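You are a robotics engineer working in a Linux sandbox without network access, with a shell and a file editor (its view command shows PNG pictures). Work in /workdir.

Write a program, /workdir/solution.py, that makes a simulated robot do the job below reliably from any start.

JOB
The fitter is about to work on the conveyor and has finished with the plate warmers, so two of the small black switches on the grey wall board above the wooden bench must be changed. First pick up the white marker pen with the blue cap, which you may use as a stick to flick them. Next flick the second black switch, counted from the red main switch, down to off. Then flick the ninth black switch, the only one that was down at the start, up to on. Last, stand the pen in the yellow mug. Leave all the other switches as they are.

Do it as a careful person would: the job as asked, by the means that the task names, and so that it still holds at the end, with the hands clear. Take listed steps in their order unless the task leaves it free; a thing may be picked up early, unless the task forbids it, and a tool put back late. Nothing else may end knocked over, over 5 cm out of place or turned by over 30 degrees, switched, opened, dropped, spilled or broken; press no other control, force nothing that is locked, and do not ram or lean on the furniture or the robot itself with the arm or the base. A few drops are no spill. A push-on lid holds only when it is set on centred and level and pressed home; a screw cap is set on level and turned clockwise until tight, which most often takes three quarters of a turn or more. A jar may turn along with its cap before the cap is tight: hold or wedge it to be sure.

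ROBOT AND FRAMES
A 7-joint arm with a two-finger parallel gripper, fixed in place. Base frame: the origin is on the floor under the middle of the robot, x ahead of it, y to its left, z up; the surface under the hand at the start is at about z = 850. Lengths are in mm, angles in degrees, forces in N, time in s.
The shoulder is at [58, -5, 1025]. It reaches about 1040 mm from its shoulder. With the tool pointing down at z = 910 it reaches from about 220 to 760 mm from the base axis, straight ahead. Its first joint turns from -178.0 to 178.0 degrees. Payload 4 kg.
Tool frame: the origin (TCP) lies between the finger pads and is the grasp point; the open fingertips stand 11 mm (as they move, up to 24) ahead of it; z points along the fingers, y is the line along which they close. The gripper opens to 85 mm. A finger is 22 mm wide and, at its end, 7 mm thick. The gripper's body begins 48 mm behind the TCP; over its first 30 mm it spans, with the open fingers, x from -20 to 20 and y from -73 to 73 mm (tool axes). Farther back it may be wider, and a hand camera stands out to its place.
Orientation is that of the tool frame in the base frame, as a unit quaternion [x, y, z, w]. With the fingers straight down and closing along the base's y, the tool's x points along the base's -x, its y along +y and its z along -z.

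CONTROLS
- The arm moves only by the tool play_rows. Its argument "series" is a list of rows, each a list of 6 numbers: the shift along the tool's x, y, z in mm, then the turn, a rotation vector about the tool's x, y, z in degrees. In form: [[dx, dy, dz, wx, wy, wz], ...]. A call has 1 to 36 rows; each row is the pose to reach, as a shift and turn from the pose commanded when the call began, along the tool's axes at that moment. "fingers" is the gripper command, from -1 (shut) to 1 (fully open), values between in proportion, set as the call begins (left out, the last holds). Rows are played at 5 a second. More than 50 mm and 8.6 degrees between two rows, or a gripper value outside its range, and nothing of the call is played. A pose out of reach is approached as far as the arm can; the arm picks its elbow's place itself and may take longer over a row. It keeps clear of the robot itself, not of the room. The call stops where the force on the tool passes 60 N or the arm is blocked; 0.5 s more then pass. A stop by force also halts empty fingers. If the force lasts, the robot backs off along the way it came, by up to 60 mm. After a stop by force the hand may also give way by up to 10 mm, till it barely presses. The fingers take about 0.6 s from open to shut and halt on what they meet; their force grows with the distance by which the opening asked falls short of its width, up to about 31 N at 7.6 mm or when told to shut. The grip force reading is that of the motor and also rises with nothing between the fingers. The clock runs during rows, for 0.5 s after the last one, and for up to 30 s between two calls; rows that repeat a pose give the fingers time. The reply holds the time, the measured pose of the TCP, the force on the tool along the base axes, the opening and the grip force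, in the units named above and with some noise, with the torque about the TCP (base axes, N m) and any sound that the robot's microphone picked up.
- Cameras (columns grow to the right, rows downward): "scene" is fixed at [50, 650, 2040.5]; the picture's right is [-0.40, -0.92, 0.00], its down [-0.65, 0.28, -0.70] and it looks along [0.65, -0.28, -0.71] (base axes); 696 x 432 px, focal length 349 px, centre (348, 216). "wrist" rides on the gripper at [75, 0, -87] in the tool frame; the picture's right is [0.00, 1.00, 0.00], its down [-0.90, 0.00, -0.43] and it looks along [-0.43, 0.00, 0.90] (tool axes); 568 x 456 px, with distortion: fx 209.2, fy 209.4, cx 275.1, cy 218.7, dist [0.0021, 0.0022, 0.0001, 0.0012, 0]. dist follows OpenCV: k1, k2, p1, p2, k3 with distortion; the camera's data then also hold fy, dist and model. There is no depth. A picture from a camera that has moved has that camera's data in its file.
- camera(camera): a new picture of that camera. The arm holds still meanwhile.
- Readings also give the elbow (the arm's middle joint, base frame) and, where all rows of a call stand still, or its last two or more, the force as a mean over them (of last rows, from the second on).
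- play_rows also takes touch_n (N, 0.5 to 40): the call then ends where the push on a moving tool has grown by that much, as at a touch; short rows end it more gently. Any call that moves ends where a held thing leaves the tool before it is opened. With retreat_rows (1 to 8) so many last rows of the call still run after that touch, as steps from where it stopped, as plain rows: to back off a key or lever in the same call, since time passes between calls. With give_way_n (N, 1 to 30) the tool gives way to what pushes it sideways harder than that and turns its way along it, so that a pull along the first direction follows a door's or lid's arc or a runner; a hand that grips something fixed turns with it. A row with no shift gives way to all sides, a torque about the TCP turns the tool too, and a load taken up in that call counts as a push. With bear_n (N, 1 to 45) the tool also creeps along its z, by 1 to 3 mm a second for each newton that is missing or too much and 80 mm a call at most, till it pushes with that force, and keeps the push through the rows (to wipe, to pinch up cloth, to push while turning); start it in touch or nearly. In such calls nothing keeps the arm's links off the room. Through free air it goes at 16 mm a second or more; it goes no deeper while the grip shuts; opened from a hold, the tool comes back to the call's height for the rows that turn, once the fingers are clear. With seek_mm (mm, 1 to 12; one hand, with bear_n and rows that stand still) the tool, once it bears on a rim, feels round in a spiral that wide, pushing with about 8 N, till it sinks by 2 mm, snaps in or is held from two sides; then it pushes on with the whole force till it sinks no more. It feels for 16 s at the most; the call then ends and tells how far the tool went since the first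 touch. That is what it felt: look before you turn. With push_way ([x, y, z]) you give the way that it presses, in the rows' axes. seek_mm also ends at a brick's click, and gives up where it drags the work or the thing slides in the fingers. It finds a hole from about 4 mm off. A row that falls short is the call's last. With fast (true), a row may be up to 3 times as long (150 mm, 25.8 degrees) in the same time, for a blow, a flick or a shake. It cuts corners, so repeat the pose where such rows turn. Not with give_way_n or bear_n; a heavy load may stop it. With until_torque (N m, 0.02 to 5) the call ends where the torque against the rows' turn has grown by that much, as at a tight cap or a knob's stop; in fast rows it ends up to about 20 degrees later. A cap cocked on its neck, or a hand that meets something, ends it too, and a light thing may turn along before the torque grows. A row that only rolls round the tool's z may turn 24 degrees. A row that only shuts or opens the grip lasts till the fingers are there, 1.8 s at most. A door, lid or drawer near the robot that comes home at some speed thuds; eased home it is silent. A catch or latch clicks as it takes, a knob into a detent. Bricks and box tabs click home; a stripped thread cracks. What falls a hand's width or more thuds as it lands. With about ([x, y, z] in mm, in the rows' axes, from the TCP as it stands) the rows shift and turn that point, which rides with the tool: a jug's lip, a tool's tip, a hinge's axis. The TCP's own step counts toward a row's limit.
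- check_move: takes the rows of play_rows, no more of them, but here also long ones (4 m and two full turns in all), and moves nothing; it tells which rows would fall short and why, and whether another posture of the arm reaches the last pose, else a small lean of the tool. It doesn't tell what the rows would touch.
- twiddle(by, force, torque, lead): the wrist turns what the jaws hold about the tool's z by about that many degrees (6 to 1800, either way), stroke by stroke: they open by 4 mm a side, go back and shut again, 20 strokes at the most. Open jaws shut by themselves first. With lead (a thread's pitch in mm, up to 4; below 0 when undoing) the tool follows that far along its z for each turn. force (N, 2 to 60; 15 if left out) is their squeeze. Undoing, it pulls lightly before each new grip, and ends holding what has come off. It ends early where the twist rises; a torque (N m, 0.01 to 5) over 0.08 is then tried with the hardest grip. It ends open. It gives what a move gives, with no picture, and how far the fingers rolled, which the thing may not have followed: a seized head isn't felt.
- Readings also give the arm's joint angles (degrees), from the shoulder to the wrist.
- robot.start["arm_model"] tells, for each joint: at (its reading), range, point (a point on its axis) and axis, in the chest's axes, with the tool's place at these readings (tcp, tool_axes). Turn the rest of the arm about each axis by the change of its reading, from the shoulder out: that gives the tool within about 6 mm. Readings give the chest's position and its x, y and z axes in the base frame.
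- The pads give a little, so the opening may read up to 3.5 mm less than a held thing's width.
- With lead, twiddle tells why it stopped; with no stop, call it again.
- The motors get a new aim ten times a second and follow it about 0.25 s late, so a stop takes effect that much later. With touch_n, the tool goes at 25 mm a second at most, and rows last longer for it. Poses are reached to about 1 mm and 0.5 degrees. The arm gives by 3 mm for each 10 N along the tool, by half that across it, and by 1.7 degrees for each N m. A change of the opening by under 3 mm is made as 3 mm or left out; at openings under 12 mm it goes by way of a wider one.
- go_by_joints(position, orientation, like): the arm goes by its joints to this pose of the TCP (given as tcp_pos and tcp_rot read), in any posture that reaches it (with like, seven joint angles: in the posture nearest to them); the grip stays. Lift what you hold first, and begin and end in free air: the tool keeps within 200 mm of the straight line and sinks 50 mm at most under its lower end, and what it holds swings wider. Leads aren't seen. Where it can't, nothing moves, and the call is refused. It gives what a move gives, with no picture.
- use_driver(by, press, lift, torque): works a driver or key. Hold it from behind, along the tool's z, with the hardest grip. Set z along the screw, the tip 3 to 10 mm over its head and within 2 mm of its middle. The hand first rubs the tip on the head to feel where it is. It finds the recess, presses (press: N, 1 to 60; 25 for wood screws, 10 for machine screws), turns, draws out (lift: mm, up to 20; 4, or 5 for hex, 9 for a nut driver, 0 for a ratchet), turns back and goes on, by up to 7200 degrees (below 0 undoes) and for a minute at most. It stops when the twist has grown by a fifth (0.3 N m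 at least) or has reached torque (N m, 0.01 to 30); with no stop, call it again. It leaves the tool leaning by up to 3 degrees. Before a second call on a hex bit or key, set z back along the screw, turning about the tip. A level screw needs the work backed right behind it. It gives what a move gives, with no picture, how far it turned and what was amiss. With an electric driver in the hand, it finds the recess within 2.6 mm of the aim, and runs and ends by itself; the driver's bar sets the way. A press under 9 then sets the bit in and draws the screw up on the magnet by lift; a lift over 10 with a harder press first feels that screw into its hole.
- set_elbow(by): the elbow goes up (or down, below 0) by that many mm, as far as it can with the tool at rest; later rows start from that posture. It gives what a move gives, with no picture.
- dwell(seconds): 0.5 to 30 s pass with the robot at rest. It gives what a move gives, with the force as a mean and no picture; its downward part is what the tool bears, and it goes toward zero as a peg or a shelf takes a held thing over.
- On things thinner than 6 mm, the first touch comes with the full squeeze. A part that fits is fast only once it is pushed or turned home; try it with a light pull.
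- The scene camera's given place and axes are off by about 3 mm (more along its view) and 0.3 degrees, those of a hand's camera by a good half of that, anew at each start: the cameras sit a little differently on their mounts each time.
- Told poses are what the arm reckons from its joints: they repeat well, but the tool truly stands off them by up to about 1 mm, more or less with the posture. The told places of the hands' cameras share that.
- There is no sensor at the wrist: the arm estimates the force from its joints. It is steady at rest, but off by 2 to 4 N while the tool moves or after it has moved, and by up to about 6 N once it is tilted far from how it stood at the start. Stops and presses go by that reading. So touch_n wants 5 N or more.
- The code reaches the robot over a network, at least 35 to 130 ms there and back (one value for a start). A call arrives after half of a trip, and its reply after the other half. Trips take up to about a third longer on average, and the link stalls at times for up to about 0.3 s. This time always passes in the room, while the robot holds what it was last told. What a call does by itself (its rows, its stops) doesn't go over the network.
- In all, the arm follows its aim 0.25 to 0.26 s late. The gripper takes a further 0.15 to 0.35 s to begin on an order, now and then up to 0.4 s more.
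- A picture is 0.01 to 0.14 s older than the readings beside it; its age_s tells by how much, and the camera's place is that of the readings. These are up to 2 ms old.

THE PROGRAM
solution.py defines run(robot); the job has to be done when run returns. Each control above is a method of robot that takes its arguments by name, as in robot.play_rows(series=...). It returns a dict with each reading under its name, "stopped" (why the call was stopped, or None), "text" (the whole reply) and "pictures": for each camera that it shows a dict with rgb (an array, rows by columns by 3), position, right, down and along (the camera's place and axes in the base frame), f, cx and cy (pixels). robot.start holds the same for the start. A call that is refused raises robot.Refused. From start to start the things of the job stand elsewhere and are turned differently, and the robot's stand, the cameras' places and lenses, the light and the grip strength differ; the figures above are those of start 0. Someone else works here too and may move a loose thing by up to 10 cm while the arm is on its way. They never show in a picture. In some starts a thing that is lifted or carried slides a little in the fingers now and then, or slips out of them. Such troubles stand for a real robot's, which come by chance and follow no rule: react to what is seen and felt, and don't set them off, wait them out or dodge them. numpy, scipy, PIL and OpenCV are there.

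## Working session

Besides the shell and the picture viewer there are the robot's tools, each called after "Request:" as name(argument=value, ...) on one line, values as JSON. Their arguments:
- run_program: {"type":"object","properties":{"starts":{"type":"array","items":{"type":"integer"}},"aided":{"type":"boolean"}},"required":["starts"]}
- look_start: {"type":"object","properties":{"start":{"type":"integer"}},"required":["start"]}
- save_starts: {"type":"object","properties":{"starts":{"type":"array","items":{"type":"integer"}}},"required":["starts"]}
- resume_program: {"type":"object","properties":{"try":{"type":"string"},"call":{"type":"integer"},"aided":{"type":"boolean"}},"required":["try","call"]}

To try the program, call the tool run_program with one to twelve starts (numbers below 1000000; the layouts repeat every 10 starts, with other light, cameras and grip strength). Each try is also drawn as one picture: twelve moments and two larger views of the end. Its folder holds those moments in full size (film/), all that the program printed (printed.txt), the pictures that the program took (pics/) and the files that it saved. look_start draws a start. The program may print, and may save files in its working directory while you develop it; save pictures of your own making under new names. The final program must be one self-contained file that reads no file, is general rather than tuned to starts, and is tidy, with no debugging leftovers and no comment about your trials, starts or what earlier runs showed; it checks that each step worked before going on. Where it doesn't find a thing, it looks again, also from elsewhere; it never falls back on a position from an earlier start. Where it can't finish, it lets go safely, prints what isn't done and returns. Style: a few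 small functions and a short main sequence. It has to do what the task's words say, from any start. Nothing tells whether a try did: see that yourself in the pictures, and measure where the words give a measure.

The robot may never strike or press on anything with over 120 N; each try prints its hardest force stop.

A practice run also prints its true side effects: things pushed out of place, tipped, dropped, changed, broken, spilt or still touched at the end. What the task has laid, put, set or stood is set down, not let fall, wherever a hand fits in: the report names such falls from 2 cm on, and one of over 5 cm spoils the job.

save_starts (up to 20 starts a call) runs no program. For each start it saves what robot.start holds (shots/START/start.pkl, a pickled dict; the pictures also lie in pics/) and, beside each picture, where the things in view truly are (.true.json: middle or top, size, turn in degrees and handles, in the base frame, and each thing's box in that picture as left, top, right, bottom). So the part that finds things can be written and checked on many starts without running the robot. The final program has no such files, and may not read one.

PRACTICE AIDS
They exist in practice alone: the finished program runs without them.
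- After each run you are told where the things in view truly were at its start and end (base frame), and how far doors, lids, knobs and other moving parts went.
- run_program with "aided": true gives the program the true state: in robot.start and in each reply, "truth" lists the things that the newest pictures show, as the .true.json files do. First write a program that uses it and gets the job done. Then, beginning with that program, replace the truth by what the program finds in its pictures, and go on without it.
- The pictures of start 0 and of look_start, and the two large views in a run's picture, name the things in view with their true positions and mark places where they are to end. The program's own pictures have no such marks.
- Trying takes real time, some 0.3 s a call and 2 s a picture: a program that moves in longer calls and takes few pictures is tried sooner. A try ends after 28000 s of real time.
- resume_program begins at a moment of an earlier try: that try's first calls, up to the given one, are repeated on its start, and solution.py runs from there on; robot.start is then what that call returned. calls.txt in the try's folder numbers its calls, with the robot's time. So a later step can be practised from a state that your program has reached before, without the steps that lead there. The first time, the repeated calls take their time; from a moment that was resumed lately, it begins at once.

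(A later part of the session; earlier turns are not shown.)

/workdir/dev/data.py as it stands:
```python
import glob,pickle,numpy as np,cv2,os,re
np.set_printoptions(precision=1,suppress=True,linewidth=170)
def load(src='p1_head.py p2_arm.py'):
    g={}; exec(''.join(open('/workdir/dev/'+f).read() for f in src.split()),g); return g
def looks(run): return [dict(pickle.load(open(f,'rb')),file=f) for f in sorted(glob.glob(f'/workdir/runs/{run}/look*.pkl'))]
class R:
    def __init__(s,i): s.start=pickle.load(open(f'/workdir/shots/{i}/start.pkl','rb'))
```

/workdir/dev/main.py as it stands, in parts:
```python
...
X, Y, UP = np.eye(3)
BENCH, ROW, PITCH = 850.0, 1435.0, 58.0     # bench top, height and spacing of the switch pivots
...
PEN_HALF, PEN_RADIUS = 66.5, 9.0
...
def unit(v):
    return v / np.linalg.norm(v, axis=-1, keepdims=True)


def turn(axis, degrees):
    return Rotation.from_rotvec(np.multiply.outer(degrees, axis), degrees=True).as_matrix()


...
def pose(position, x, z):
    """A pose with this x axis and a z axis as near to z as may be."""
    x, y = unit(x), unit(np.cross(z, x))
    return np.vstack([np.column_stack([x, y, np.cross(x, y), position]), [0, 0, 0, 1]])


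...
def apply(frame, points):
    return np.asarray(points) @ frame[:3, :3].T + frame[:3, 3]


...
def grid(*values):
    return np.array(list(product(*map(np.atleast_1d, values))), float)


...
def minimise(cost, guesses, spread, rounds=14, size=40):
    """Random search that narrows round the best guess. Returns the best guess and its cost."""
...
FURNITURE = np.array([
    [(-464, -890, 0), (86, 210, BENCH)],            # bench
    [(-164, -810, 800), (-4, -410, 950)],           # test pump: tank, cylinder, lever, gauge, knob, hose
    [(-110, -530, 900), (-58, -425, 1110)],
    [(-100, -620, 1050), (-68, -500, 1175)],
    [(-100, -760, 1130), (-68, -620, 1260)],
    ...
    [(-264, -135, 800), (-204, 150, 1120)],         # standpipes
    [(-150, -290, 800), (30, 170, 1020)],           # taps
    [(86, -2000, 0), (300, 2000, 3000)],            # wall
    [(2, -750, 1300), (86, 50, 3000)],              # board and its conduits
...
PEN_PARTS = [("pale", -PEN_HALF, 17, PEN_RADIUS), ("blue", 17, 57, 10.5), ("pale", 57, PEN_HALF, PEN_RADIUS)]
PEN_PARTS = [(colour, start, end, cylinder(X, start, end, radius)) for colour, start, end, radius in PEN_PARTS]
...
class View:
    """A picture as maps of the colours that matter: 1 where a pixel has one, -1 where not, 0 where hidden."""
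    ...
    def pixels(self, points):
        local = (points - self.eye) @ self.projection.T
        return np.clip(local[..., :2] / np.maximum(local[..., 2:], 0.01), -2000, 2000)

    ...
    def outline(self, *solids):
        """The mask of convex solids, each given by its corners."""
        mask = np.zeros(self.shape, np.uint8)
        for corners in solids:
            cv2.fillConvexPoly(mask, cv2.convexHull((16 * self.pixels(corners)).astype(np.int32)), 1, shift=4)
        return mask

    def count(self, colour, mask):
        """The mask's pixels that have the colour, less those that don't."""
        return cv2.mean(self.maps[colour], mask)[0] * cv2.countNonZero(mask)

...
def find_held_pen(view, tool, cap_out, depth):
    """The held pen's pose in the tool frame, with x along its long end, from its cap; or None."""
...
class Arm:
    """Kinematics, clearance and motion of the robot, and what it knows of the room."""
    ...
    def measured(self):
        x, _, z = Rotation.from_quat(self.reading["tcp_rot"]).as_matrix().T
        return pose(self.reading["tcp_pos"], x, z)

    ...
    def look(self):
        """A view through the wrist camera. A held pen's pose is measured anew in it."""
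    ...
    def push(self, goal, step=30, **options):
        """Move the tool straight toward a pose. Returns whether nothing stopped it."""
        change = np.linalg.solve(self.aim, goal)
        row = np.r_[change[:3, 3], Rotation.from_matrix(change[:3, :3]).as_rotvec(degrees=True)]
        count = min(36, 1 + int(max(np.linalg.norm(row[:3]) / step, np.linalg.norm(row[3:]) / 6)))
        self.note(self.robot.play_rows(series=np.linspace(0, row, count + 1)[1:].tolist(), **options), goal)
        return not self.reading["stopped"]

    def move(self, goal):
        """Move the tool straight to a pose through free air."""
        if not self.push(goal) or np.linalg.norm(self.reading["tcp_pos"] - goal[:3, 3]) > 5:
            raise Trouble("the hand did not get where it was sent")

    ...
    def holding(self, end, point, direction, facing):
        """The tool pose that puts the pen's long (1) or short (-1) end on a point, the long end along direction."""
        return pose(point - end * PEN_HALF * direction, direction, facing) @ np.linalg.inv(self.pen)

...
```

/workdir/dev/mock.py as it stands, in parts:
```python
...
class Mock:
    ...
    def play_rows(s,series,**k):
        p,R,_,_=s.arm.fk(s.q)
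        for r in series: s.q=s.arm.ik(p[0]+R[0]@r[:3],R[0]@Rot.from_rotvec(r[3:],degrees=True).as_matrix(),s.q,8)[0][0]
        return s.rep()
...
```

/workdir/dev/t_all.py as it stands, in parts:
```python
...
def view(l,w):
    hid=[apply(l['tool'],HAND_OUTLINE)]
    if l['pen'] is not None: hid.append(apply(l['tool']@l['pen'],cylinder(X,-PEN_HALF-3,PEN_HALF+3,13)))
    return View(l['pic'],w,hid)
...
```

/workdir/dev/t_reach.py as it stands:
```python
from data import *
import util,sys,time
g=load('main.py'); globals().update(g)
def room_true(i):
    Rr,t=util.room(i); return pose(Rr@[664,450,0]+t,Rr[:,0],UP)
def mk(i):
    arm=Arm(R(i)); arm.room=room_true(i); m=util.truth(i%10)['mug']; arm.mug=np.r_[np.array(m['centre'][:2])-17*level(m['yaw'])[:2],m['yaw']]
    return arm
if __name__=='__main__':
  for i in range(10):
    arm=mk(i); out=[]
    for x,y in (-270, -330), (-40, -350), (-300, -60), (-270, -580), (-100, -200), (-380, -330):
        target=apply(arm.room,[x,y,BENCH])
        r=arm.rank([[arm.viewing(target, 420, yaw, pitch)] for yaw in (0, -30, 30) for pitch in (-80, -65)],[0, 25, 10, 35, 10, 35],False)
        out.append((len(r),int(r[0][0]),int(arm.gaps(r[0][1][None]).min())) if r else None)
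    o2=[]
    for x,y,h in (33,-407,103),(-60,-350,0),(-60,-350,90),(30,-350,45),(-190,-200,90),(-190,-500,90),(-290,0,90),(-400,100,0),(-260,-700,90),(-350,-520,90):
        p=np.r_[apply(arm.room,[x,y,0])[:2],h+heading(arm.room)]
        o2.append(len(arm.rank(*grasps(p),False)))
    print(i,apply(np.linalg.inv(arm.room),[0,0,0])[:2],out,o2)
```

View /workdir/dev/m3.png

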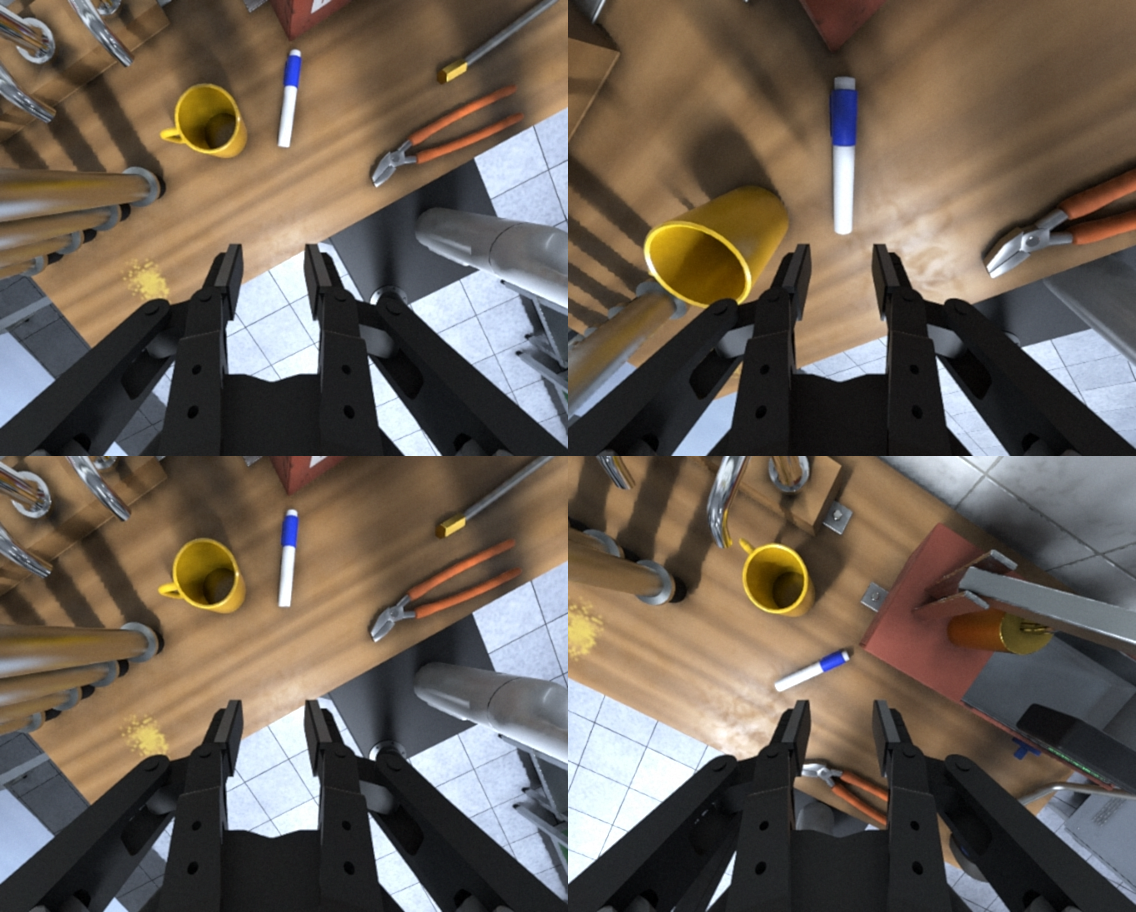

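```bash
cd /workdir/dev; cat > exp_head.py <<'E'

import pickle
def rebuild(robot, run, k, i):
    class P:
        start = pickle.load(open(f'/workdir/shots/{i}/start.pkl', 'rb'))
        def __getattr__(s, n): return getattr(robot, n)
    arm = Arm(P()); L = pickle.load(open(f'/workdir/runs/{run}/look{k:02d}.pkl', 'rb'))
    arm.room, arm.mug, arm.pen, arm.hold = L['room'], L['mug'], L['pen'], L['hold']
    arm.reading = robot.play_rows(series=[[0] * 6]); arm.aim = arm.measured()
    return arm
E
python3 - <<'E'
from t_reach import *
import base64
L=looks('015_start19')[15]; st=R(19).start
small=dict(arm_model=st['arm_model'],**{k:st[k] for k in ('chest position','tcp_pos','tcp_rot','joint angles')},pictures={'wrist':dict(position=st['pictures']['wrist']['position'],rgb=st['pictures']['wrist']['rgb'][::8,::8].copy())})
blob=base64.b64encode(pickle.dumps((small,{k:L[k] for k in ('mug','pen','hold','white')},room_true(19)))).decode()
open('exp_head.py','w').write(f'''
import pickle, base64
def rebuild(robot):
    small, L, room = pickle.loads(base64.b64decode("{blob}"))
    class P:
        start = small
        def __getattr__(s, n): return getattr(robot, n)
    arm = Arm(P())
    arm.room, arm.mug, arm.pen, arm.hold, arm.white = room, L['mug'], L['pen'], L['hold'], L['white']
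    arm.reading = robot.play_rows(series=[[0] * 6]); arm.aim = arm.measured()
    return arm
''')
E
cat > /tmp/exp.py <<'E'
def run(robot):
    arm = rebuild(robot); sign = 1; number = 9
    facing = unit(arm.aim[:3, 2] * [1, 1, 0])
    def at(out, rise, lean):
        end = apply(arm.room, [-out, -number * PITCH, ROW + sign * rise])
        return arm.holding(-1, end, unit(-sign * UP - np.tan(np.radians(lean)) * facing), facing)
    def pitch(): return np.degrees(np.arcsin(arm.pen[2, 0]))
    print('facing', facing @ arm.room[:3, :3])
    arm.look(); arm.move(at(70, -36, 0))
    for out, lean in (28, 0), (31, 0), (25, 0), (34, 0), (22, 0), (28, 10), (28, -4), (19, 0):
        arm.look(); arm.move(at(out, -36, lean)); arm.look(); arm.move(at(out, -36, lean))
        p0, f0, log = pitch(), None, []
        for rise in range(-28, 0, 3):
            arm.push(at(out, rise, lean)); f = np.array(arm.reading['contact_force']) @ arm.room[:3, :3]
            f0 = f if f0 is None else f0
            e = apply(np.linalg.inv(arm.room) @ arm.measured() @ arm.pen, -PEN_HALF * X)
            keep = arm.pen; arm.look(); dp = pitch() - p0; arm.pen = keep
            log.append(f"{e[2]-ROW:.1f}/{-e[0]:.0f}/F{(f-f0)[0]:.0f},{(f-f0)[2]:.0f}/{dp:.0f}")
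            if (f - f0)[2] < -11 or abs(dp) > 6: break
        print(out, lean, arm.pen[[0, 2], 3].round(), round(p0), *log)
        arm.push(at(out, -36, lean))
E
cat main.py exp_head.py /tmp/exp.py > ../solution.py
```

```text
(no output)
```

Request:
resume_program(try="015_start19", call=105, aided=true)

```text
start 19: the program ran to its end; ended at 260 s after 171 calls; force stops 0; side effects: marker is still touched; picture: runs/016_start19/film.png
truly, at the start (base frame, mm): marker pen middle [394.0, -229.0, 859.0], turned -56.0 degrees; warmers breaker middle [409.0, -581.0, 1427.0], turned to -0.0 degrees (shut 0.0, open 60.0); mug middle [420.0, -21.0, 896.0], turned 133.0 degrees; standpipe middle [548.0, -131.0, 985.0], turned -45.0 degrees; standpipe middle [601.0, -78.0, 985.0], turned -45.0 degrees; standpipe middle [654.0, -25.0, 985.0], turned -45.0 degrees; standpipe middle [707.0, 28.0, 985.0], turned -45.0 degrees; hot tap middle [667.0, -250.0, 936.0], turned -135.0 degrees; cold tap middle [589.0, -328.0, 936.0], turned -135.0 degrees
truly, at the end (base frame, mm): marker pen middle [406.0, -582.0, 1333.0], turned 133.0 degrees; conveyor breaker middle [696.0, -294.0, 1427.0], turned to -0.0 degrees (shut 0.0, open 60.0); warmers breaker middle [409.0, -581.0, 1427.0], turned to 1.7 degrees (shut 0.0, open 60.0); mug middle [420.0, -21.0, 896.0], turned 133.0 degrees; potwash breaker middle [450.0, -540.0, 1443.0], turned to 60.0 degrees (shut 0.0, open 60.0); crushers breaker middle [327.0, -663.0, 1443.0], turned to 60.0 degrees (shut 0.0, open 60.0); lift breaker middle [491.0, -499.0, 1443.0], turned to 60.0 degrees (shut 0.0, open 60.0); baler breaker middle [286.0, -704.0, 1443.0], turned to 60.0 degrees (shut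 0.0, open 60.0); cutlery breaker middle [532.0, -458.0, 1443.0], turned to 60.0 degrees (shut 0.0, open 60.0); test pump lever middle [288.0, -603.0, 1160.0], turned to -0.0 degrees (shut 0.0, open 30.0); glasswashers breaker middle [573.0, -417.0, 1443.0], turned to 60.0 degrees (shut 0.0, open 60.0)
truly, parts that move: warmers breaker turns from 0 (shut) to 60 (open) degrees: -0 at the start, -0 to 2.1 on the way, 1.7 at the end; test pump lever turns from 0 (shut) to 30 (open) degrees: -0 at the start, -0 to -0 on the way, -0 at the end; top small parts chest drawer slides from 0 (shut) to 315 (open) mm: 0 at the start, 0 to 0 on the way, 0 at the end; top fittings chest drawer slides from 0 (shut) to 315 (open) mm: 0 at the start, 0 to 0 on the way, 0 at the end; second small parts chest drawer slides from 0 (shut) to 315 (open) mm: 0 at the start, 0 to 0 on the way, 0 at the end; second fittings chest drawer slides from 0 (shut) to 315 (open) mm: 0 at the start, 0 to 0 on the way, 0 at the end; third small parts chest drawer slides from 0 (shut) to 315 (open) mm: 0 at the start, 0 to 0 on the way, 0 at the end; bench breaker turns from 0 (shut) to 60 (open) degrees: 60 at the start, 60 to 60 on the way, 60 at the end
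facing [ 0.99999213 -0.00396658  0.        ]
28 0 [ 7. 19.] 4 -27.8/28/F0,0/-12
31 0 [26. 14.] -7 -27.6/30/F0,0/-2 -24.8/30/F1,1/1 -21.4/30/F0,0/-0 -19.0/30/F0,0/0 -16.0/30/F1,-1/4 -13.4/30/F2,-2/-1 -10.0/30/F0,-2/-2 -6.5/30/F0,1/4 -4.5/30/F2,-3/3 -4.1/29/F1,-5/-0
25 0 [31. 12.] -7 -27.6/24/F0,0/-0 -24.5/24/F1,0/-0 -21.4/24/F-0,0/-0 -18.9/24/F-2,1/-3 -15.5/24/F-2,1/-3 -12.5/24/F-0,-1/-0 -9.8/24/F-0,-2/-0 -8.4/24/F1,-4/-2 -7.6/23/F2,-10/-1 -6.2/24/F-2,-16/1
34 0 [30. 12.] -7 -27.4/33/F0,0/-2 -24.4/33/F2,-2/-2 -21.5/33/F1,0/-1 -18.6/33/F1,1/-2 -15.8/32/F0,-0/-2 -12.6/32/F1,-2/-0 -9.9/32/F-1,1/-1 -9.4/32/F0,-6/-2 -3.4/33/F-0,-2/-4 -1.0/32/F0,-3/-11
22 0 [30. 10.] -11 -27.0/21/F0,0/1 -23.7/21/F0,1/1 -21.4/20/F-0,0/2 -18.5/20/F-1,-0/1 -15.2/21/F-1,-2/1 -12.2/21/F-0,-3/2 -9.4/20/F-2,-1/1 -6.6/20/F-2,-1/1 -4.2/20/F-1,-3/3 -4.2/20/F-2,-10/1
28 10 [37. 11.] -11 -27.9/27/F0,0/-1 -24.3/27/F-2,-0/2 -22.2/27/F-2,0/1 -18.8/27/F-3,-1/0 -15.8/27/F-2,0/1 -14.1/26/F-2,-3/2 -10.0/26/F-2,-5/1 -7.3/27/F-3,-3/2 -4.3/27/F-3,-3/4 -1.9/27/F-3,-3/31
28 -4 [42. 17.] 0 -27.3/27/F0,0/0 -24.4/27/F0,0/-0 -21.9/27/F1,-1/-0 -20.4/27/F0,-3/1 -20.1/26/F1,-11/-0 -19.7/26/F3,-18/1
19 0 [42. 17.] 1 -27.9/18/F0,0/-0 -25.1/18/F-0,-1/-1 -22.0/18/F-0,-1/-1 -18.9/18/F-1,1/-0 -16.0/18/F-1,1/-1 -14.4/18/F-0,-5/-0 -14.0/17/F-0,-12/-1
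```

```bash
cd /workdir/dev; cat > t2.py <<'E'
from data import *
fs=sorted(glob.glob('/workdir/runs/016_start19/pics/*wrist.png'))
print(len(fs),[os.path.basename(f)[:3] for f in fs][:30])
ims=[]
for k in (1,2,3,4,5,6,17,18,27,28,-19,-12):
    im=cv2.imread(fs[k])[20:380,180:380].copy(); cv2.putText(im,os.path.basename(fs[k])[:3],(5,20),0,.7,(255,0,255),2); ims.append(im)
cv2.imwrite('m3.png',np.vstack([np.hstack(ims[:6]),np.hstack(ims[6:])]))
E
python3 t2.py
```

```text
81 ['129', '131', '134', '137', '139', '141', '145', '147', '149', '151', '153', '155', '158', '160', '162', '164', '166', '168', '172', '174', '176', '178', '180', '182', '185', '187', '189', '191', '193', '195']
```

View /workdir/dev/m3.png

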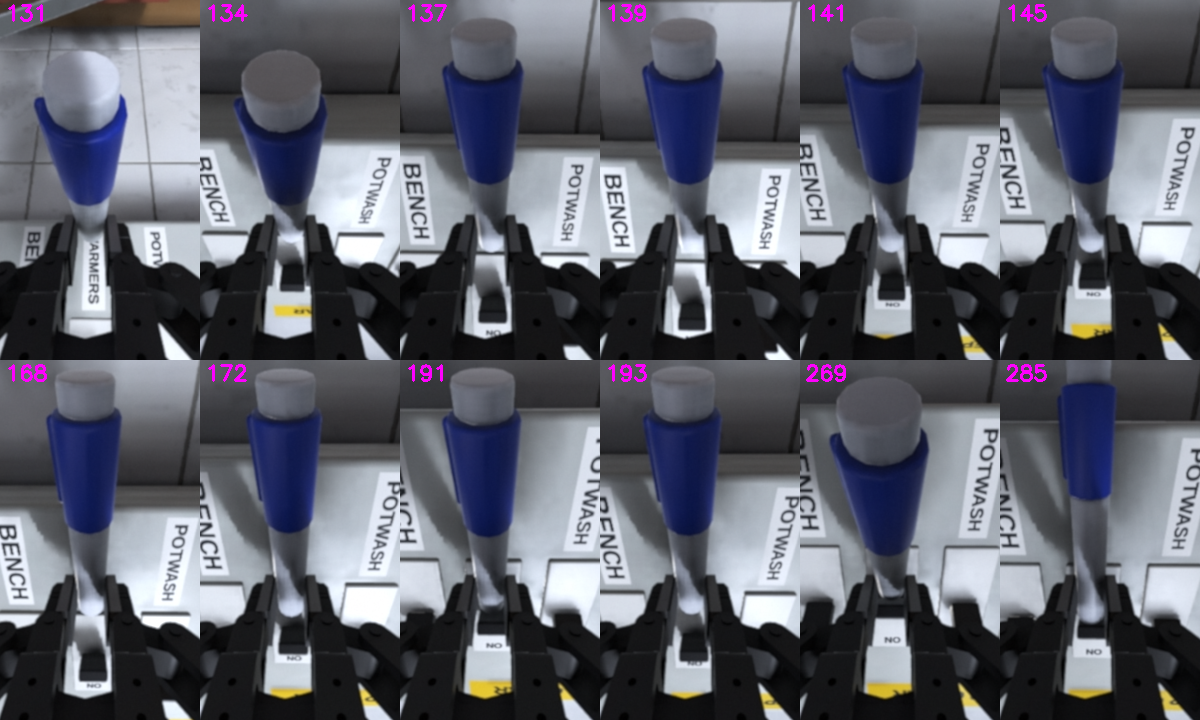

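```bash
cd /workdir/dev; cat > t2.py <<'E'
from data import *
g=load('main.py'); globals().update(g)
Ls=looks('015_start19'); ims=[]
for k in (6,10,13,14,17,18):
    L=Ls[k]; v=View(L['pic'],L['white']); im=cv2.resize(L['pic']['rgb'],None,fx=2,fy=2,interpolation=cv2.INTER_CUBIC)
    for c,a,b,corners in PEN_PARTS:
        h=cv2.convexHull((2*v.pixels(apply(L['tool']@L['pen'],corners))+.5).astype(np.int32)); cv2.polylines(im,[h],True,(255,0,255),1)
    t=[x for x in L['truth'] if 'pen' in x['name']][0]; print({k:t[k] for k in t if k!='name'})
    cv2.circle(im,tuple((2*v.pixels(np.array(t['centre']))).astype(int)),3,(0,255,0),-1)
    ims.append(im[40:700,450:680])
cv2.imwrite('m3.png',np.hstack(ims)[...,::-1])
E
python3 t2.py; grep -n camera ../runs/015_start19/calls.txt | cut -d: -f2 | tr '\n' ';'
```

```text
{'centre': [389.0, -215.0, 949.0], 'size': [133.0, 24.0, 21.0], 'yaw': -56.0, 'tilt': 22, 'foot_top_z': [933.0, 964.0]}
{'centre': [537.0, -294.0, 1392.0], 'size': [133.0, 24.0, 21.0], 'yaw': -45.0, 'tilt': 81, 'foot_top_z': [1324.0, 1460.0]}
{'centre': [397.0, -568.0, 1337.0], 'size': [133.0, 24.0, 21.0], 'yaw': 134.0, 'tilt': 77, 'foot_top_z': [1269.0, 1405.0]}
{'centre': [239.0, -574.0, 1480.0], 'size': [133.0, 24.0, 21.0], 'yaw': 135.0, 'tilt': 70, 'foot_top_z': [1413.0, 1548.0]}
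{'centre': [395.0, -569.0, 1333.0], 'size': [133.0, 24.0, 21.0], 'yaw': 145.0, 'tilt': 67, 'foot_top_z': [1267.0, 1399.0]}
{'centre': [232.0, -566.0, 1482.0], 'size': [133.0, 24.0, 21.0], 'yaw': 135.0, 'tilt': 48, 'foot_top_z': [1425.0, 1538.0]}
6 12.0 s camera;12 21.5 s camera;15 23.6 s camera;18 27.0 s camera;21 30.4 s camera;23 34.3 s camera;28 41.5 s camera;33 52.8 s camera;35 54.2 s camera;37 55.8 s camera;54 72.9 s camera;62 90.2 s camera;64 91.7 s camera;66 93.3 s camera;82 109.3 s camera;87 115.3 s camera;89 116.7 s camera;91 118.3 s camera;107 134.3 s camera;
```

View /workdir/dev/m3.png

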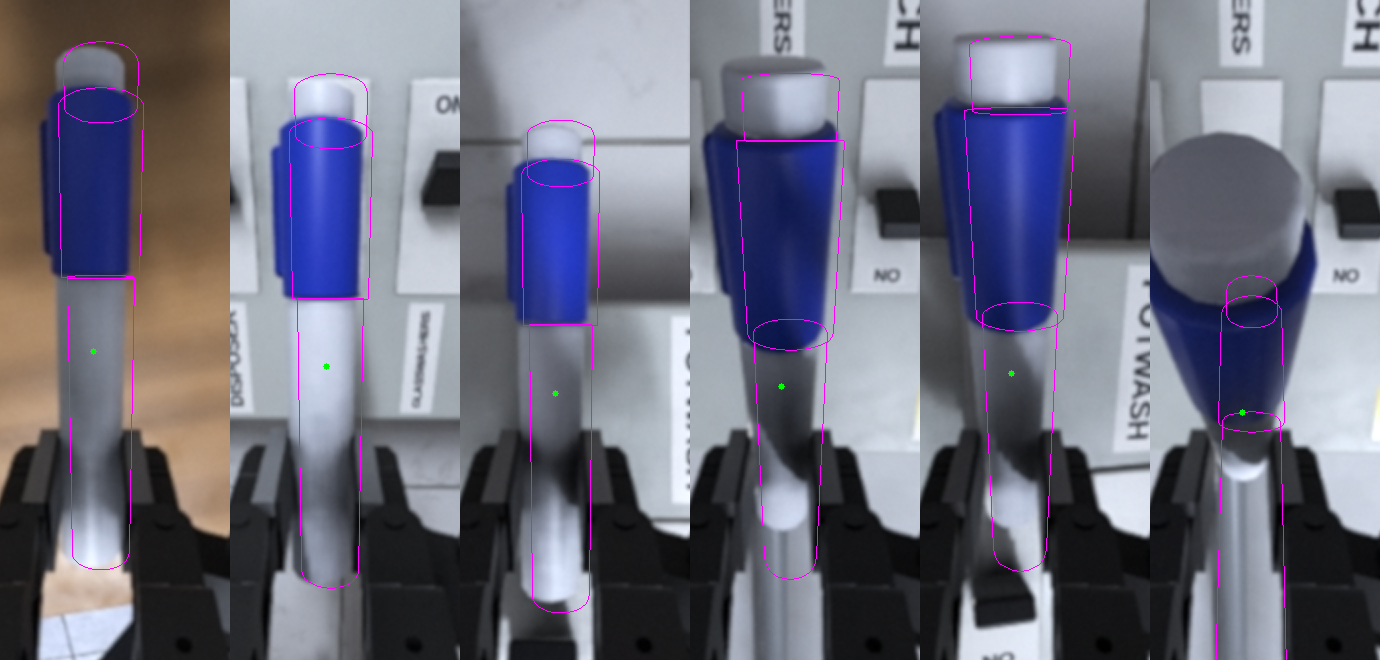

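```bash
cd /workdir/dev; cat > mk_held.py <<'E'
from data import *
g=load('main.py'); globals().update(g)
D=[]
for d in sorted(glob.glob('/workdir/runs/0*_start*')):
    run=os.path.basename(d)
    if int(run[:3])<11 or int(run[:3]) in (13,14,16): continue
    Ls=looks(run); rho=None
    for k,L in enumerate(Ls):
        t=[x for x in (L['truth'] or []) if 'pen' in x['name']]
        if not t: continue
        t=t[0]
        if L['pen'] is None: lie=t; R0=None; continue
        T=L['tool']; c=apply(np.linalg.inv(T),t['centre']); s=1 if L['hold'][0] else -1
        if R0 is None:
            R0=[T[:3,:3].T@turn(UP,lie['yaw'])@turn(X,r*lie['tilt']) for r in (1,-1)]; errs=[]
        best=[]
        for j,Rr in enumerate(R0):
            ps=np.arange(-80,80,.25); Rw=T[:3,:3]@turn(Y,ps)@Rr
            tilt=np.degrees(np.arccos(np.clip(Rw[:,2,2],-1,1))); dz=abs(Rw[:,2,0]); h=133*dz+np.sqrt(1-dz**2)*21.5
            yaw=np.degrees(np.arctan2(Rw[:,1,0],Rw[:,0,0])); ax=(turn(Y,ps)@Rr)[:,:,0]*s
            z0=c[2]-c[0]*ax[:,2]/ax[:,0]
            e=(tilt-t['tilt'])**2+((h-np.diff(t['foot_top_z'])[0])/2)**2+(((yaw-t['yaw']+180)%360-180)*np.sqrt(1-dz**2)/2)**2+(np.maximum(abs(z0-18)-8,0))**2
            i=e.argmin(); best.append((e[i],ax[i]))
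        e,ax=min(best,key=lambda b:b[0])
        D.append(dict(run=run,k=k,pic=L['pic'],white=L['white'],tool=T,hold=L['hold'],c=c,ax=ax,e=e,est=L['pen'],where=L['where']))
pickle.dump(D,open('held.pkl','wb')); print(len(D),np.percentile([d['e'] for d in D],[50,90,99]))
E
python3 mk_held.py
cat > t_held.py <<'E'
from data import *
import sys,time
g=load(sys.argv[1] if len(sys.argv)>1 else 'main.py'); globals().update(g)
D=pickle.load(open('held.pkl','rb')); E={}
t0=time.time()
for n,d in enumerate(D):
    if n%2 and d['run'] not in('015_start19',): continue
    p=find_held_pen(View(d['pic'],d['white']),d['tool'],*d['hold'])
    if p is None: print('none',d['run'],d['k']); continue
    sh=apply(p,-PEN_HALF*X)-(d['c']-PEN_HALF*d['ax']); lo=apply(p,PEN_HALF*X)-(d['c']+PEN_HALF*d['ax'])
    E.setdefault(d['run'],[]).append([*sh,*lo[[0,2]],np.degrees(np.arcsin(p[2,0])-np.arcsin(d['ax'][2]))])
for r,e in E.items(): e=np.array(e); print(r[4:].ljust(8),'mean',e.mean(0),'max',abs(e).max(0))
e=np.vstack(list(E.values())); print('rms',np.sqrt((e**2).mean(0)),'mean',e.mean(0),(time.time()-t0)/len(e))
E
python3 t_held.py
```

```text
158 [ 0.6  1.6 47.9]
start1   mean [ 1.5  1.8  0.8  2.4 -3.7 -2. ] max [3.3 2.8 5.  3.7 5.8 5. ]
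start10  mean [-1.2 -0.3 -0.3 -1.5 -5.4 -2.2] max [ 3.3  1.4  7.2  3.3 14.   6.9]
start6   mean [0.5 0.9 0.1 0.4 2.4 1. ] max [1.4 1.5 4.6 1.4 3.7 2.5]
start1   mean [ 1.4  2.3  0.2  1.9 -3.1 -1.5] max [3.3 2.9 4.2 3.4 5.  4.1]
start8   mean [ 0.6  1.8 -1.7  0.6  1.5  1.4] max [1.7 2.6 4.2 1.7 4.8 3.9]
start12  mean [ 1.   3.  -0.3  0.3  2.2  1.1] max [4.2 3.3 4.1 1.5 6.2 3.4]
start13  mean [-2.5  2.5 -0.5 -2.6  3.4  1.7] max [3.7 3.3 1.1 3.8 4.3 2.2]
start14  mean [-0.1  0.6 -0.4  0.  -1.6 -0.5] max [ 0.5  1.9 14.1  0.7 10.4 10.6]
start17  mean [ 1.5  2.  -1.   1.4  4.   2.2] max [2.6 2.9 2.3 2.5 4.9 2.8]
start19  mean [ -1.2   1.5 -12.2  -0.6  15.2  12.7] max [ 24.    2.1  81.1  32.  108.   90.7]
start28  mean [ 2.5  1.8 -0.9  2.3  3.9  2.1] max [2.9 2.3 1.6 2.8 4.8 2.8]
start30  mean [-2.   0.4 -1.3 -1.9 -4.7 -1.4] max [5.  1.1 6.7 4.2 8.6 5.9]
start9   mean [ 3.8  2.4 -0.9  0.5  3.1  2.2] max [3.9 2.5 1.3 0.6 3.4 2.3]
rms [ 3.5  1.8  9.8  4.  12.9 10.6] mean [ 0.2  1.5 -2.2  0.3  1.9  1.9] 0.27685282651115867
```

```bash
cd /workdir/dev; cat > held2.py <<'E'
CLIP = grid([21, 53], [9, 13.3], [2, 7])
def held_fit(view, tool, cap_out, depth, w=0.3, rounds=20):
    eye = apply(np.linalg.inv(tool), view.eye)
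    s = 1 if cap_out else -1
    def held(across, away, pitch, aside):
        along = turn(Y, -pitch) @ X
        cap = eye * [1, 0, 1] + away * (turn(Y, across) @ UP)
        return pose(cap - 37 * s * along + aside * Y, along, UP)
    def cost(f, side):
        pen = held(*f)
        p = tool @ pen @ pose(np.zeros(3), s * X, UP)
        abreast = (view.eye - p[:3, 3]) @ p[:3, 0]
        m = view.outline(apply(p, PEN_PARTS[1][3]), apply(p, CLIP * [1, side, 1]))
        for _, a, b, c in PEN_PARTS[::2]:
            if (a > 0 and abreast > a) or (a < 0 and abreast < b): m &= ~view.outline(apply(p, c))
        z0 = pen[2, 3] - pen[0, 3] * pen[2, 0] / pen[0, 0]
        return w * (z0 - depth) ** 2 - view.count("blue", m)
    gs = []
    for offset, pitch in grid(range(0, 65, 8), range(-60, 71, 10)):
        d = depth * UP + (offset + 37 * s) * (turn(Y, -pitch) @ X) - eye
        gs.append([np.degrees(np.arctan2(d[0], d[2])), np.hypot(d[0], d[2]), pitch, 0, 0])
    f, c = minimise(lambda fs: [cost(f[:4], 1 if f[4] > 0 else -1) for f in fs], np.array(gs), [3, 12, 12, 2, 1], rounds, 50)
    return held(*f[:4]), f, c
def find_held_pen(view, tool, cap_out, depth):
    return held_fit(view, tool, cap_out, depth)[0]
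E
python3 t_held.py "main.py held2.py"
```

```text
start1   mean [ 1.6  1.7  3.8  2.9 -1.4 -2.3] max [3.2 2.8 9.  4.  5.5 5.1]
start10  mean [ -7.1   0.2   0.6 -17.3  31.6  14.8] max [10.1  1.7 18.9 57.4 90.6 55.7]
start6   mean [0.8 0.5 3.2 0.9 4.1 0.4] max [2.  0.9 9.2 2.  6.2 2.4]
start1   mean [ 1.7  2.6  2.1  2.3 -1.  -1.4] max [ 3.6  3.2 10.7  3.8  4.1  6.3]
start8   mean [1.1 2.4 1.1 1.  4.  1.3] max [2.1 3.  4.9 2.  5.5 2.5]
start12  mean [ 0.5  2.4  9.8  1.4  4.5 -2.3] max [ 3.4  2.6 12.8  2.5  9.   5.7]
start13  mean [-1.9  1.6  3.6 -1.9  6.8  1.4] max [3.2 2.2 6.4 3.4 8.8 3.2]
start14  mean [ 0.3 -0.5  2.3  0.5  1.5 -0.4] max [ 0.7  1.7  9.   1.1 12.5  9.3]
start17  mean [1.9 2.5 2.9 1.8 5.8 1.2] max [2.9 3.3 7.  2.8 6.4 2.1]
start19  mean [-1.1 -1.3 -0.7  0.3 14.3  7.1] max [ 33.8   2.3  71.1  29.3 105.   83. ]
start28  mean [2.9 2.  4.4 3.  6.5 0.9] max [ 3.5  2.6 10.2  3.4  7.7  2.9]
start30  mean [-10.3   1.    4.  -11.3  22.1   7.8] max [12.4  2.5  7.6 14.  28.6 13.7]
start9   mean [ 1.5  3.2  9.   0.7 10.1  0.6] max [ 1.5  3.2  9.6  0.7 10.6  0.6]
rms [ 5.4  1.9 10.   8.2 17.7 11.5] mean [-0.7  1.   2.9 -1.   8.1  2.4] 0.2720252738279455
```

```bash
cd /workdir/dev; cat > t2.py <<'E'
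from data import *
D=pickle.load(open('held.pkl','rb')); last=None
for d in D:
    p=np.degrees(np.arcsin(d['ax'][2])); z0=d['c'][2]-d['c'][0]*d['ax'][2]/d['ax'][0]; off=d['c'][0]/d['ax'][0]
    e=d['est']; cur=(d['run'],p,z0,off)
    if last is None or last[0]!=d['run'] or abs(p-last[1])>4 or abs(off-last[3])>4:
        print(d['run'][1:],d['k'],d['where'][:6],'true p%.0f z%.0f o%.0f'%(p,z0,off),'est p%.0f z%.0f o%.0f'%(np.degrees(np.arcsin(e[2,0])),e[2,3]-e[0,3]*e[2,0]/e[0,0],e[0,3]/e[0,0]),'e%.0f'%d['e']); last=cur
E
python3 t2.py | cut -c1-80
```

```text
11_start1 6 pick_p true p-4 z18 o35 est p-3 z15 o38 e0
11_start1 7 stroke true p1 z16 o36 est p1 z16 o38 e0
11_start1 11 stroke true p8 z15 o38 est p7 z14 o41 e0
11_start1 14 flick true p8 z15 o42 est p6 z15 o45 e0
11_start1 15 look_i true p7 z17 o47 est p8 z15 o48 e1
11_start1 19 reach_ true p12 z15 o49 est p9 z15 o50 e1
11_start1 24 look_i true p22 z10 o54 est p16 z16 o53 e1
11_start10 6 pick_p true p7 z12 o42 est p-0 z19 o38 e127
11_start10 7 stroke true p1 z18 o41 est p-1 z19 o38 e0
11_start10 15 look_i true p-7 z26 o46 est p-8 z19 o48 e6
11_start10 16 reach_ true p-0 z21 o46 est p-8 z20 o47 e1
11_start6 6 pick_p true p-4 z20 o38 est p1 z16 o38 e0
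11_start6 10 flick true p1 z17 o39 est p2 z17 o40 e0
11_start6 14 flick true p8 z13 o45 est p6 z16 o46 e0
12_start1 6 pick_p true p-4 z18 o35 est p-3 z16 o38 e0
12_start1 7 stroke true p2 z16 o37 est p0 z17 o38 e0
12_start1 14 flick true p6 z17 o35 est p5 z16 o37 e0
12_start1 16 reach_ true p16 z15 o36 est p12 z16 o37 e0
12_start8 6 pick_p true p-4 z18 o40 est p-0 z16 o39 e2
12_start8 11 stroke true p-0 z17 o33 est p1 z16 o35 e1
12_start8 14 flick true p3 z17 o37 est p4 z16 o39 e0
12_start9 6 pick_p true p14 z16 o38 est p10 z19 o39 e0
15_start12 6 pick_p true p13 z18 o41 est p11 z19 o41 e2
15_start12 14 flick true p21 z22 o46 est p24 z20 o50 e3
15_start13 6 pick_p true p-4 z22 o41 est p2 z19 o37 e0
15_start13 7 stroke true p0 z19 o39 est p3 z18 o38 e1
15_start14 11 pick_p true p-7 z25 o38 est p4 z16 o38 e1
15_start14 12 stroke true p4 z16 o38 est p2 z17 o38 e1
15_start14 16 stroke true p5 z16 o30 est p4 z16 o30 e1
15_start14 19 flick true p10 z16 o31 est p10 z16 o31 e1
15_start14 24 pick_p true p-4 z18 o39 est p-1 z16 o39 e0
15_start14 29 pick_p true p3 z14 o38 est p-1 z16 o39 e0
15_start14 34 pick_p true p60 z23 o39 est p61 z18 o41 e4
15_start14 39 pick_p true p4 z13 o38 est p-2 z16 o38 e0
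15_start17 6 pick_p true p4 z16 o37 est p2 z18 o38 e3
15_start17 12 stroke true p-0 z19 o37 est p3 z18 o39 e1
15_start17 15 reach_ true p5 z16 o38 est p7 z17 o39 e0
15_start19 6 pick_p true p14 z14 o37 est p12 z17 o40 e2
15_start19 7 stroke true p9 z18 o38 est p12 z17 o40 e1
15_start19 10 flick true p10 z18 o32 est p13 z17 o34 e0
15_start19 11 stroke true p14 z20 o23 est p19 z17 o27 e0
15_start19 14 flick true p-21 z25 o32 est p-6 z17 o28 e3
15_start19 18 flick true p-43 z29 o38 est p48 z17 o-0 e17
15_start28 6 pick_p true p4 z15 o36 est p2 z16 o39 e0
15_start28 14 flick true p13 z15 o42 est p14 z16 o44 e1
15_start30 6 pick_p true p-6 z23 o41 est p0 z19 o36 e89
15_start30 7 stroke true p1 z20 o38 est p-3 z19 o37 e2
15_start30 16 reach_ true p1 z22 o42 est p-3 z21 o40 e1
15_start9 10 pick_p true p38 z17 o39 est p38 z16 o42 e3
15_start9 12 stroke true p38 z19 o35 est p42 z16 o40 e1
```

```bash
cd /workdir/dev; cat > t2.py <<'E'
from t_reach import *
seen=set(); T=np.linalg.inv(room_true(14))
for L in looks('015_start14'):
    for t in L['truth']:
        c=apply(T,t['centre']).round()
        if 'breaker' in t['name'] or 'drawer' in t['name'] or t['name'] in('marker pen','mug') or tuple(c) in seen: continue
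        seen.add(tuple(c)); print(t['name'],c,t['size'],t['yaw'],t['foot_top_z'])
E
python3 t2.py
cat > overlay.py <<'E'
from t_reach import *
def draw(L,room,boxes,s=2):
    v=View(L['pic'],L['white']); im=cv2.resize(L['pic']['rgb'],None,fx=s,fy=s,interpolation=cv2.INTER_CUBIC)
    for lo,hi in boxes:
        P=apply(room,grid(*zip([*lo[:2],max(lo[2],850)],hi)))
        for a in range(8):
            for b in (1,2,4):
                if a&b: continue
                pts=np.linspace(P[a],P[a|b],12); pts=pts[(pts-v.eye)@L['pic']['along']>30]
                if len(pts)>1: cv2.polylines(im,[(s*v.pixels(pts)).astype(np.int32)],False,(0,255,0),1)
    return im
if __name__=='__main__':
    A=looks('015_start14'); k=[i for i,L in enumerate(A) if L['where']=='look_into_mug'][2]
    B=looks('011_start10')[16]; C=looks('011_start10')[15]; D=looks('012_start9')[10]
    bx=FURNITURE[1:-3]
    ims=[draw(A[k],room_true(14),bx)[:480,150:950],draw(C,room_true(10),bx)[:480,336:],draw(B,room_true(10),bx)[:480,:800],draw(D,room_true(9),bx)[:480,:800]]
    cv2.imwrite('m3.png',np.vstack([np.hstack(ims[:2]),np.hstack(ims[2:])])[...,::-1])
E
python3 overlay.py
```

```text
Traceback (most recent call last):
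  File "/workdir/dev/t2.py", line 7, in <module>
    seen.add(tuple(c)); print(t['name'],c,t['size'],t['yaw'],t['foot_top_z'])
                                          ~^^^^^^^^
KeyError: 'size'
```

View /workdir/dev/m3.png

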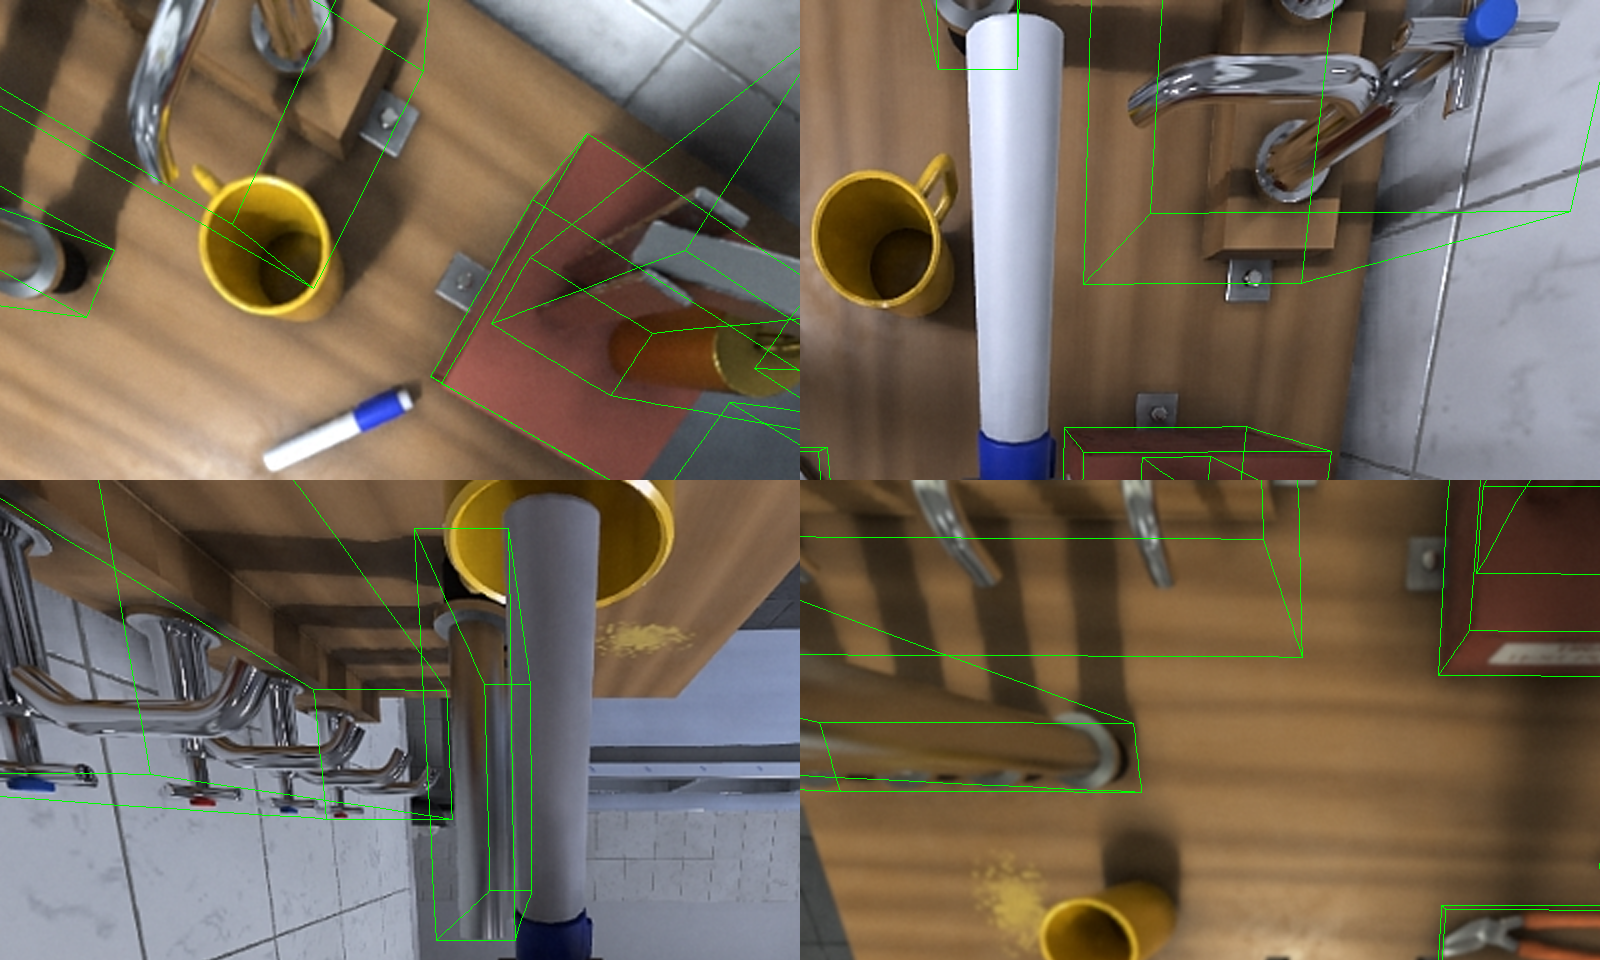

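```bash
cd /workdir/dev; python3 - <<'E'
s=open('main.py').read()
a='''    [(-150, -290, 800), (30, 170, 1020)],           # taps
'''
b='''    [(-52, -270, 800), (25, 170, 895)],             # taps: plinth, bodies, spouts
    [(-50, -248, 800), (20, 150, 1020)],
    [(-142, -228, 915), (-15, 130, 980)],
'''
assert a in s; open('main.py','w').write(s.replace(a,b))
E
sed -i 's/bx=FURNITURE\[1:-3\]/bx=FURNITURE[-6:-3]/' overlay.py; sed -i "s/D=looks('012_start9')\[10\]/D=looks('011_start6')[16]/; s/draw(D,room_true(9),bx)\[:480,:800\]/draw(D,room_true(6),bx)[:480,:800]/" overlay.py; python3 overlay.py; python3 -c "
import cv2; im=cv2.imread('m3.png'); cv2.imwrite('m3.png',cv2.resize(im,None,fx=.75,fy=.75,interpolation=cv2.INTER_AREA))"
```

```text
(no output)
```

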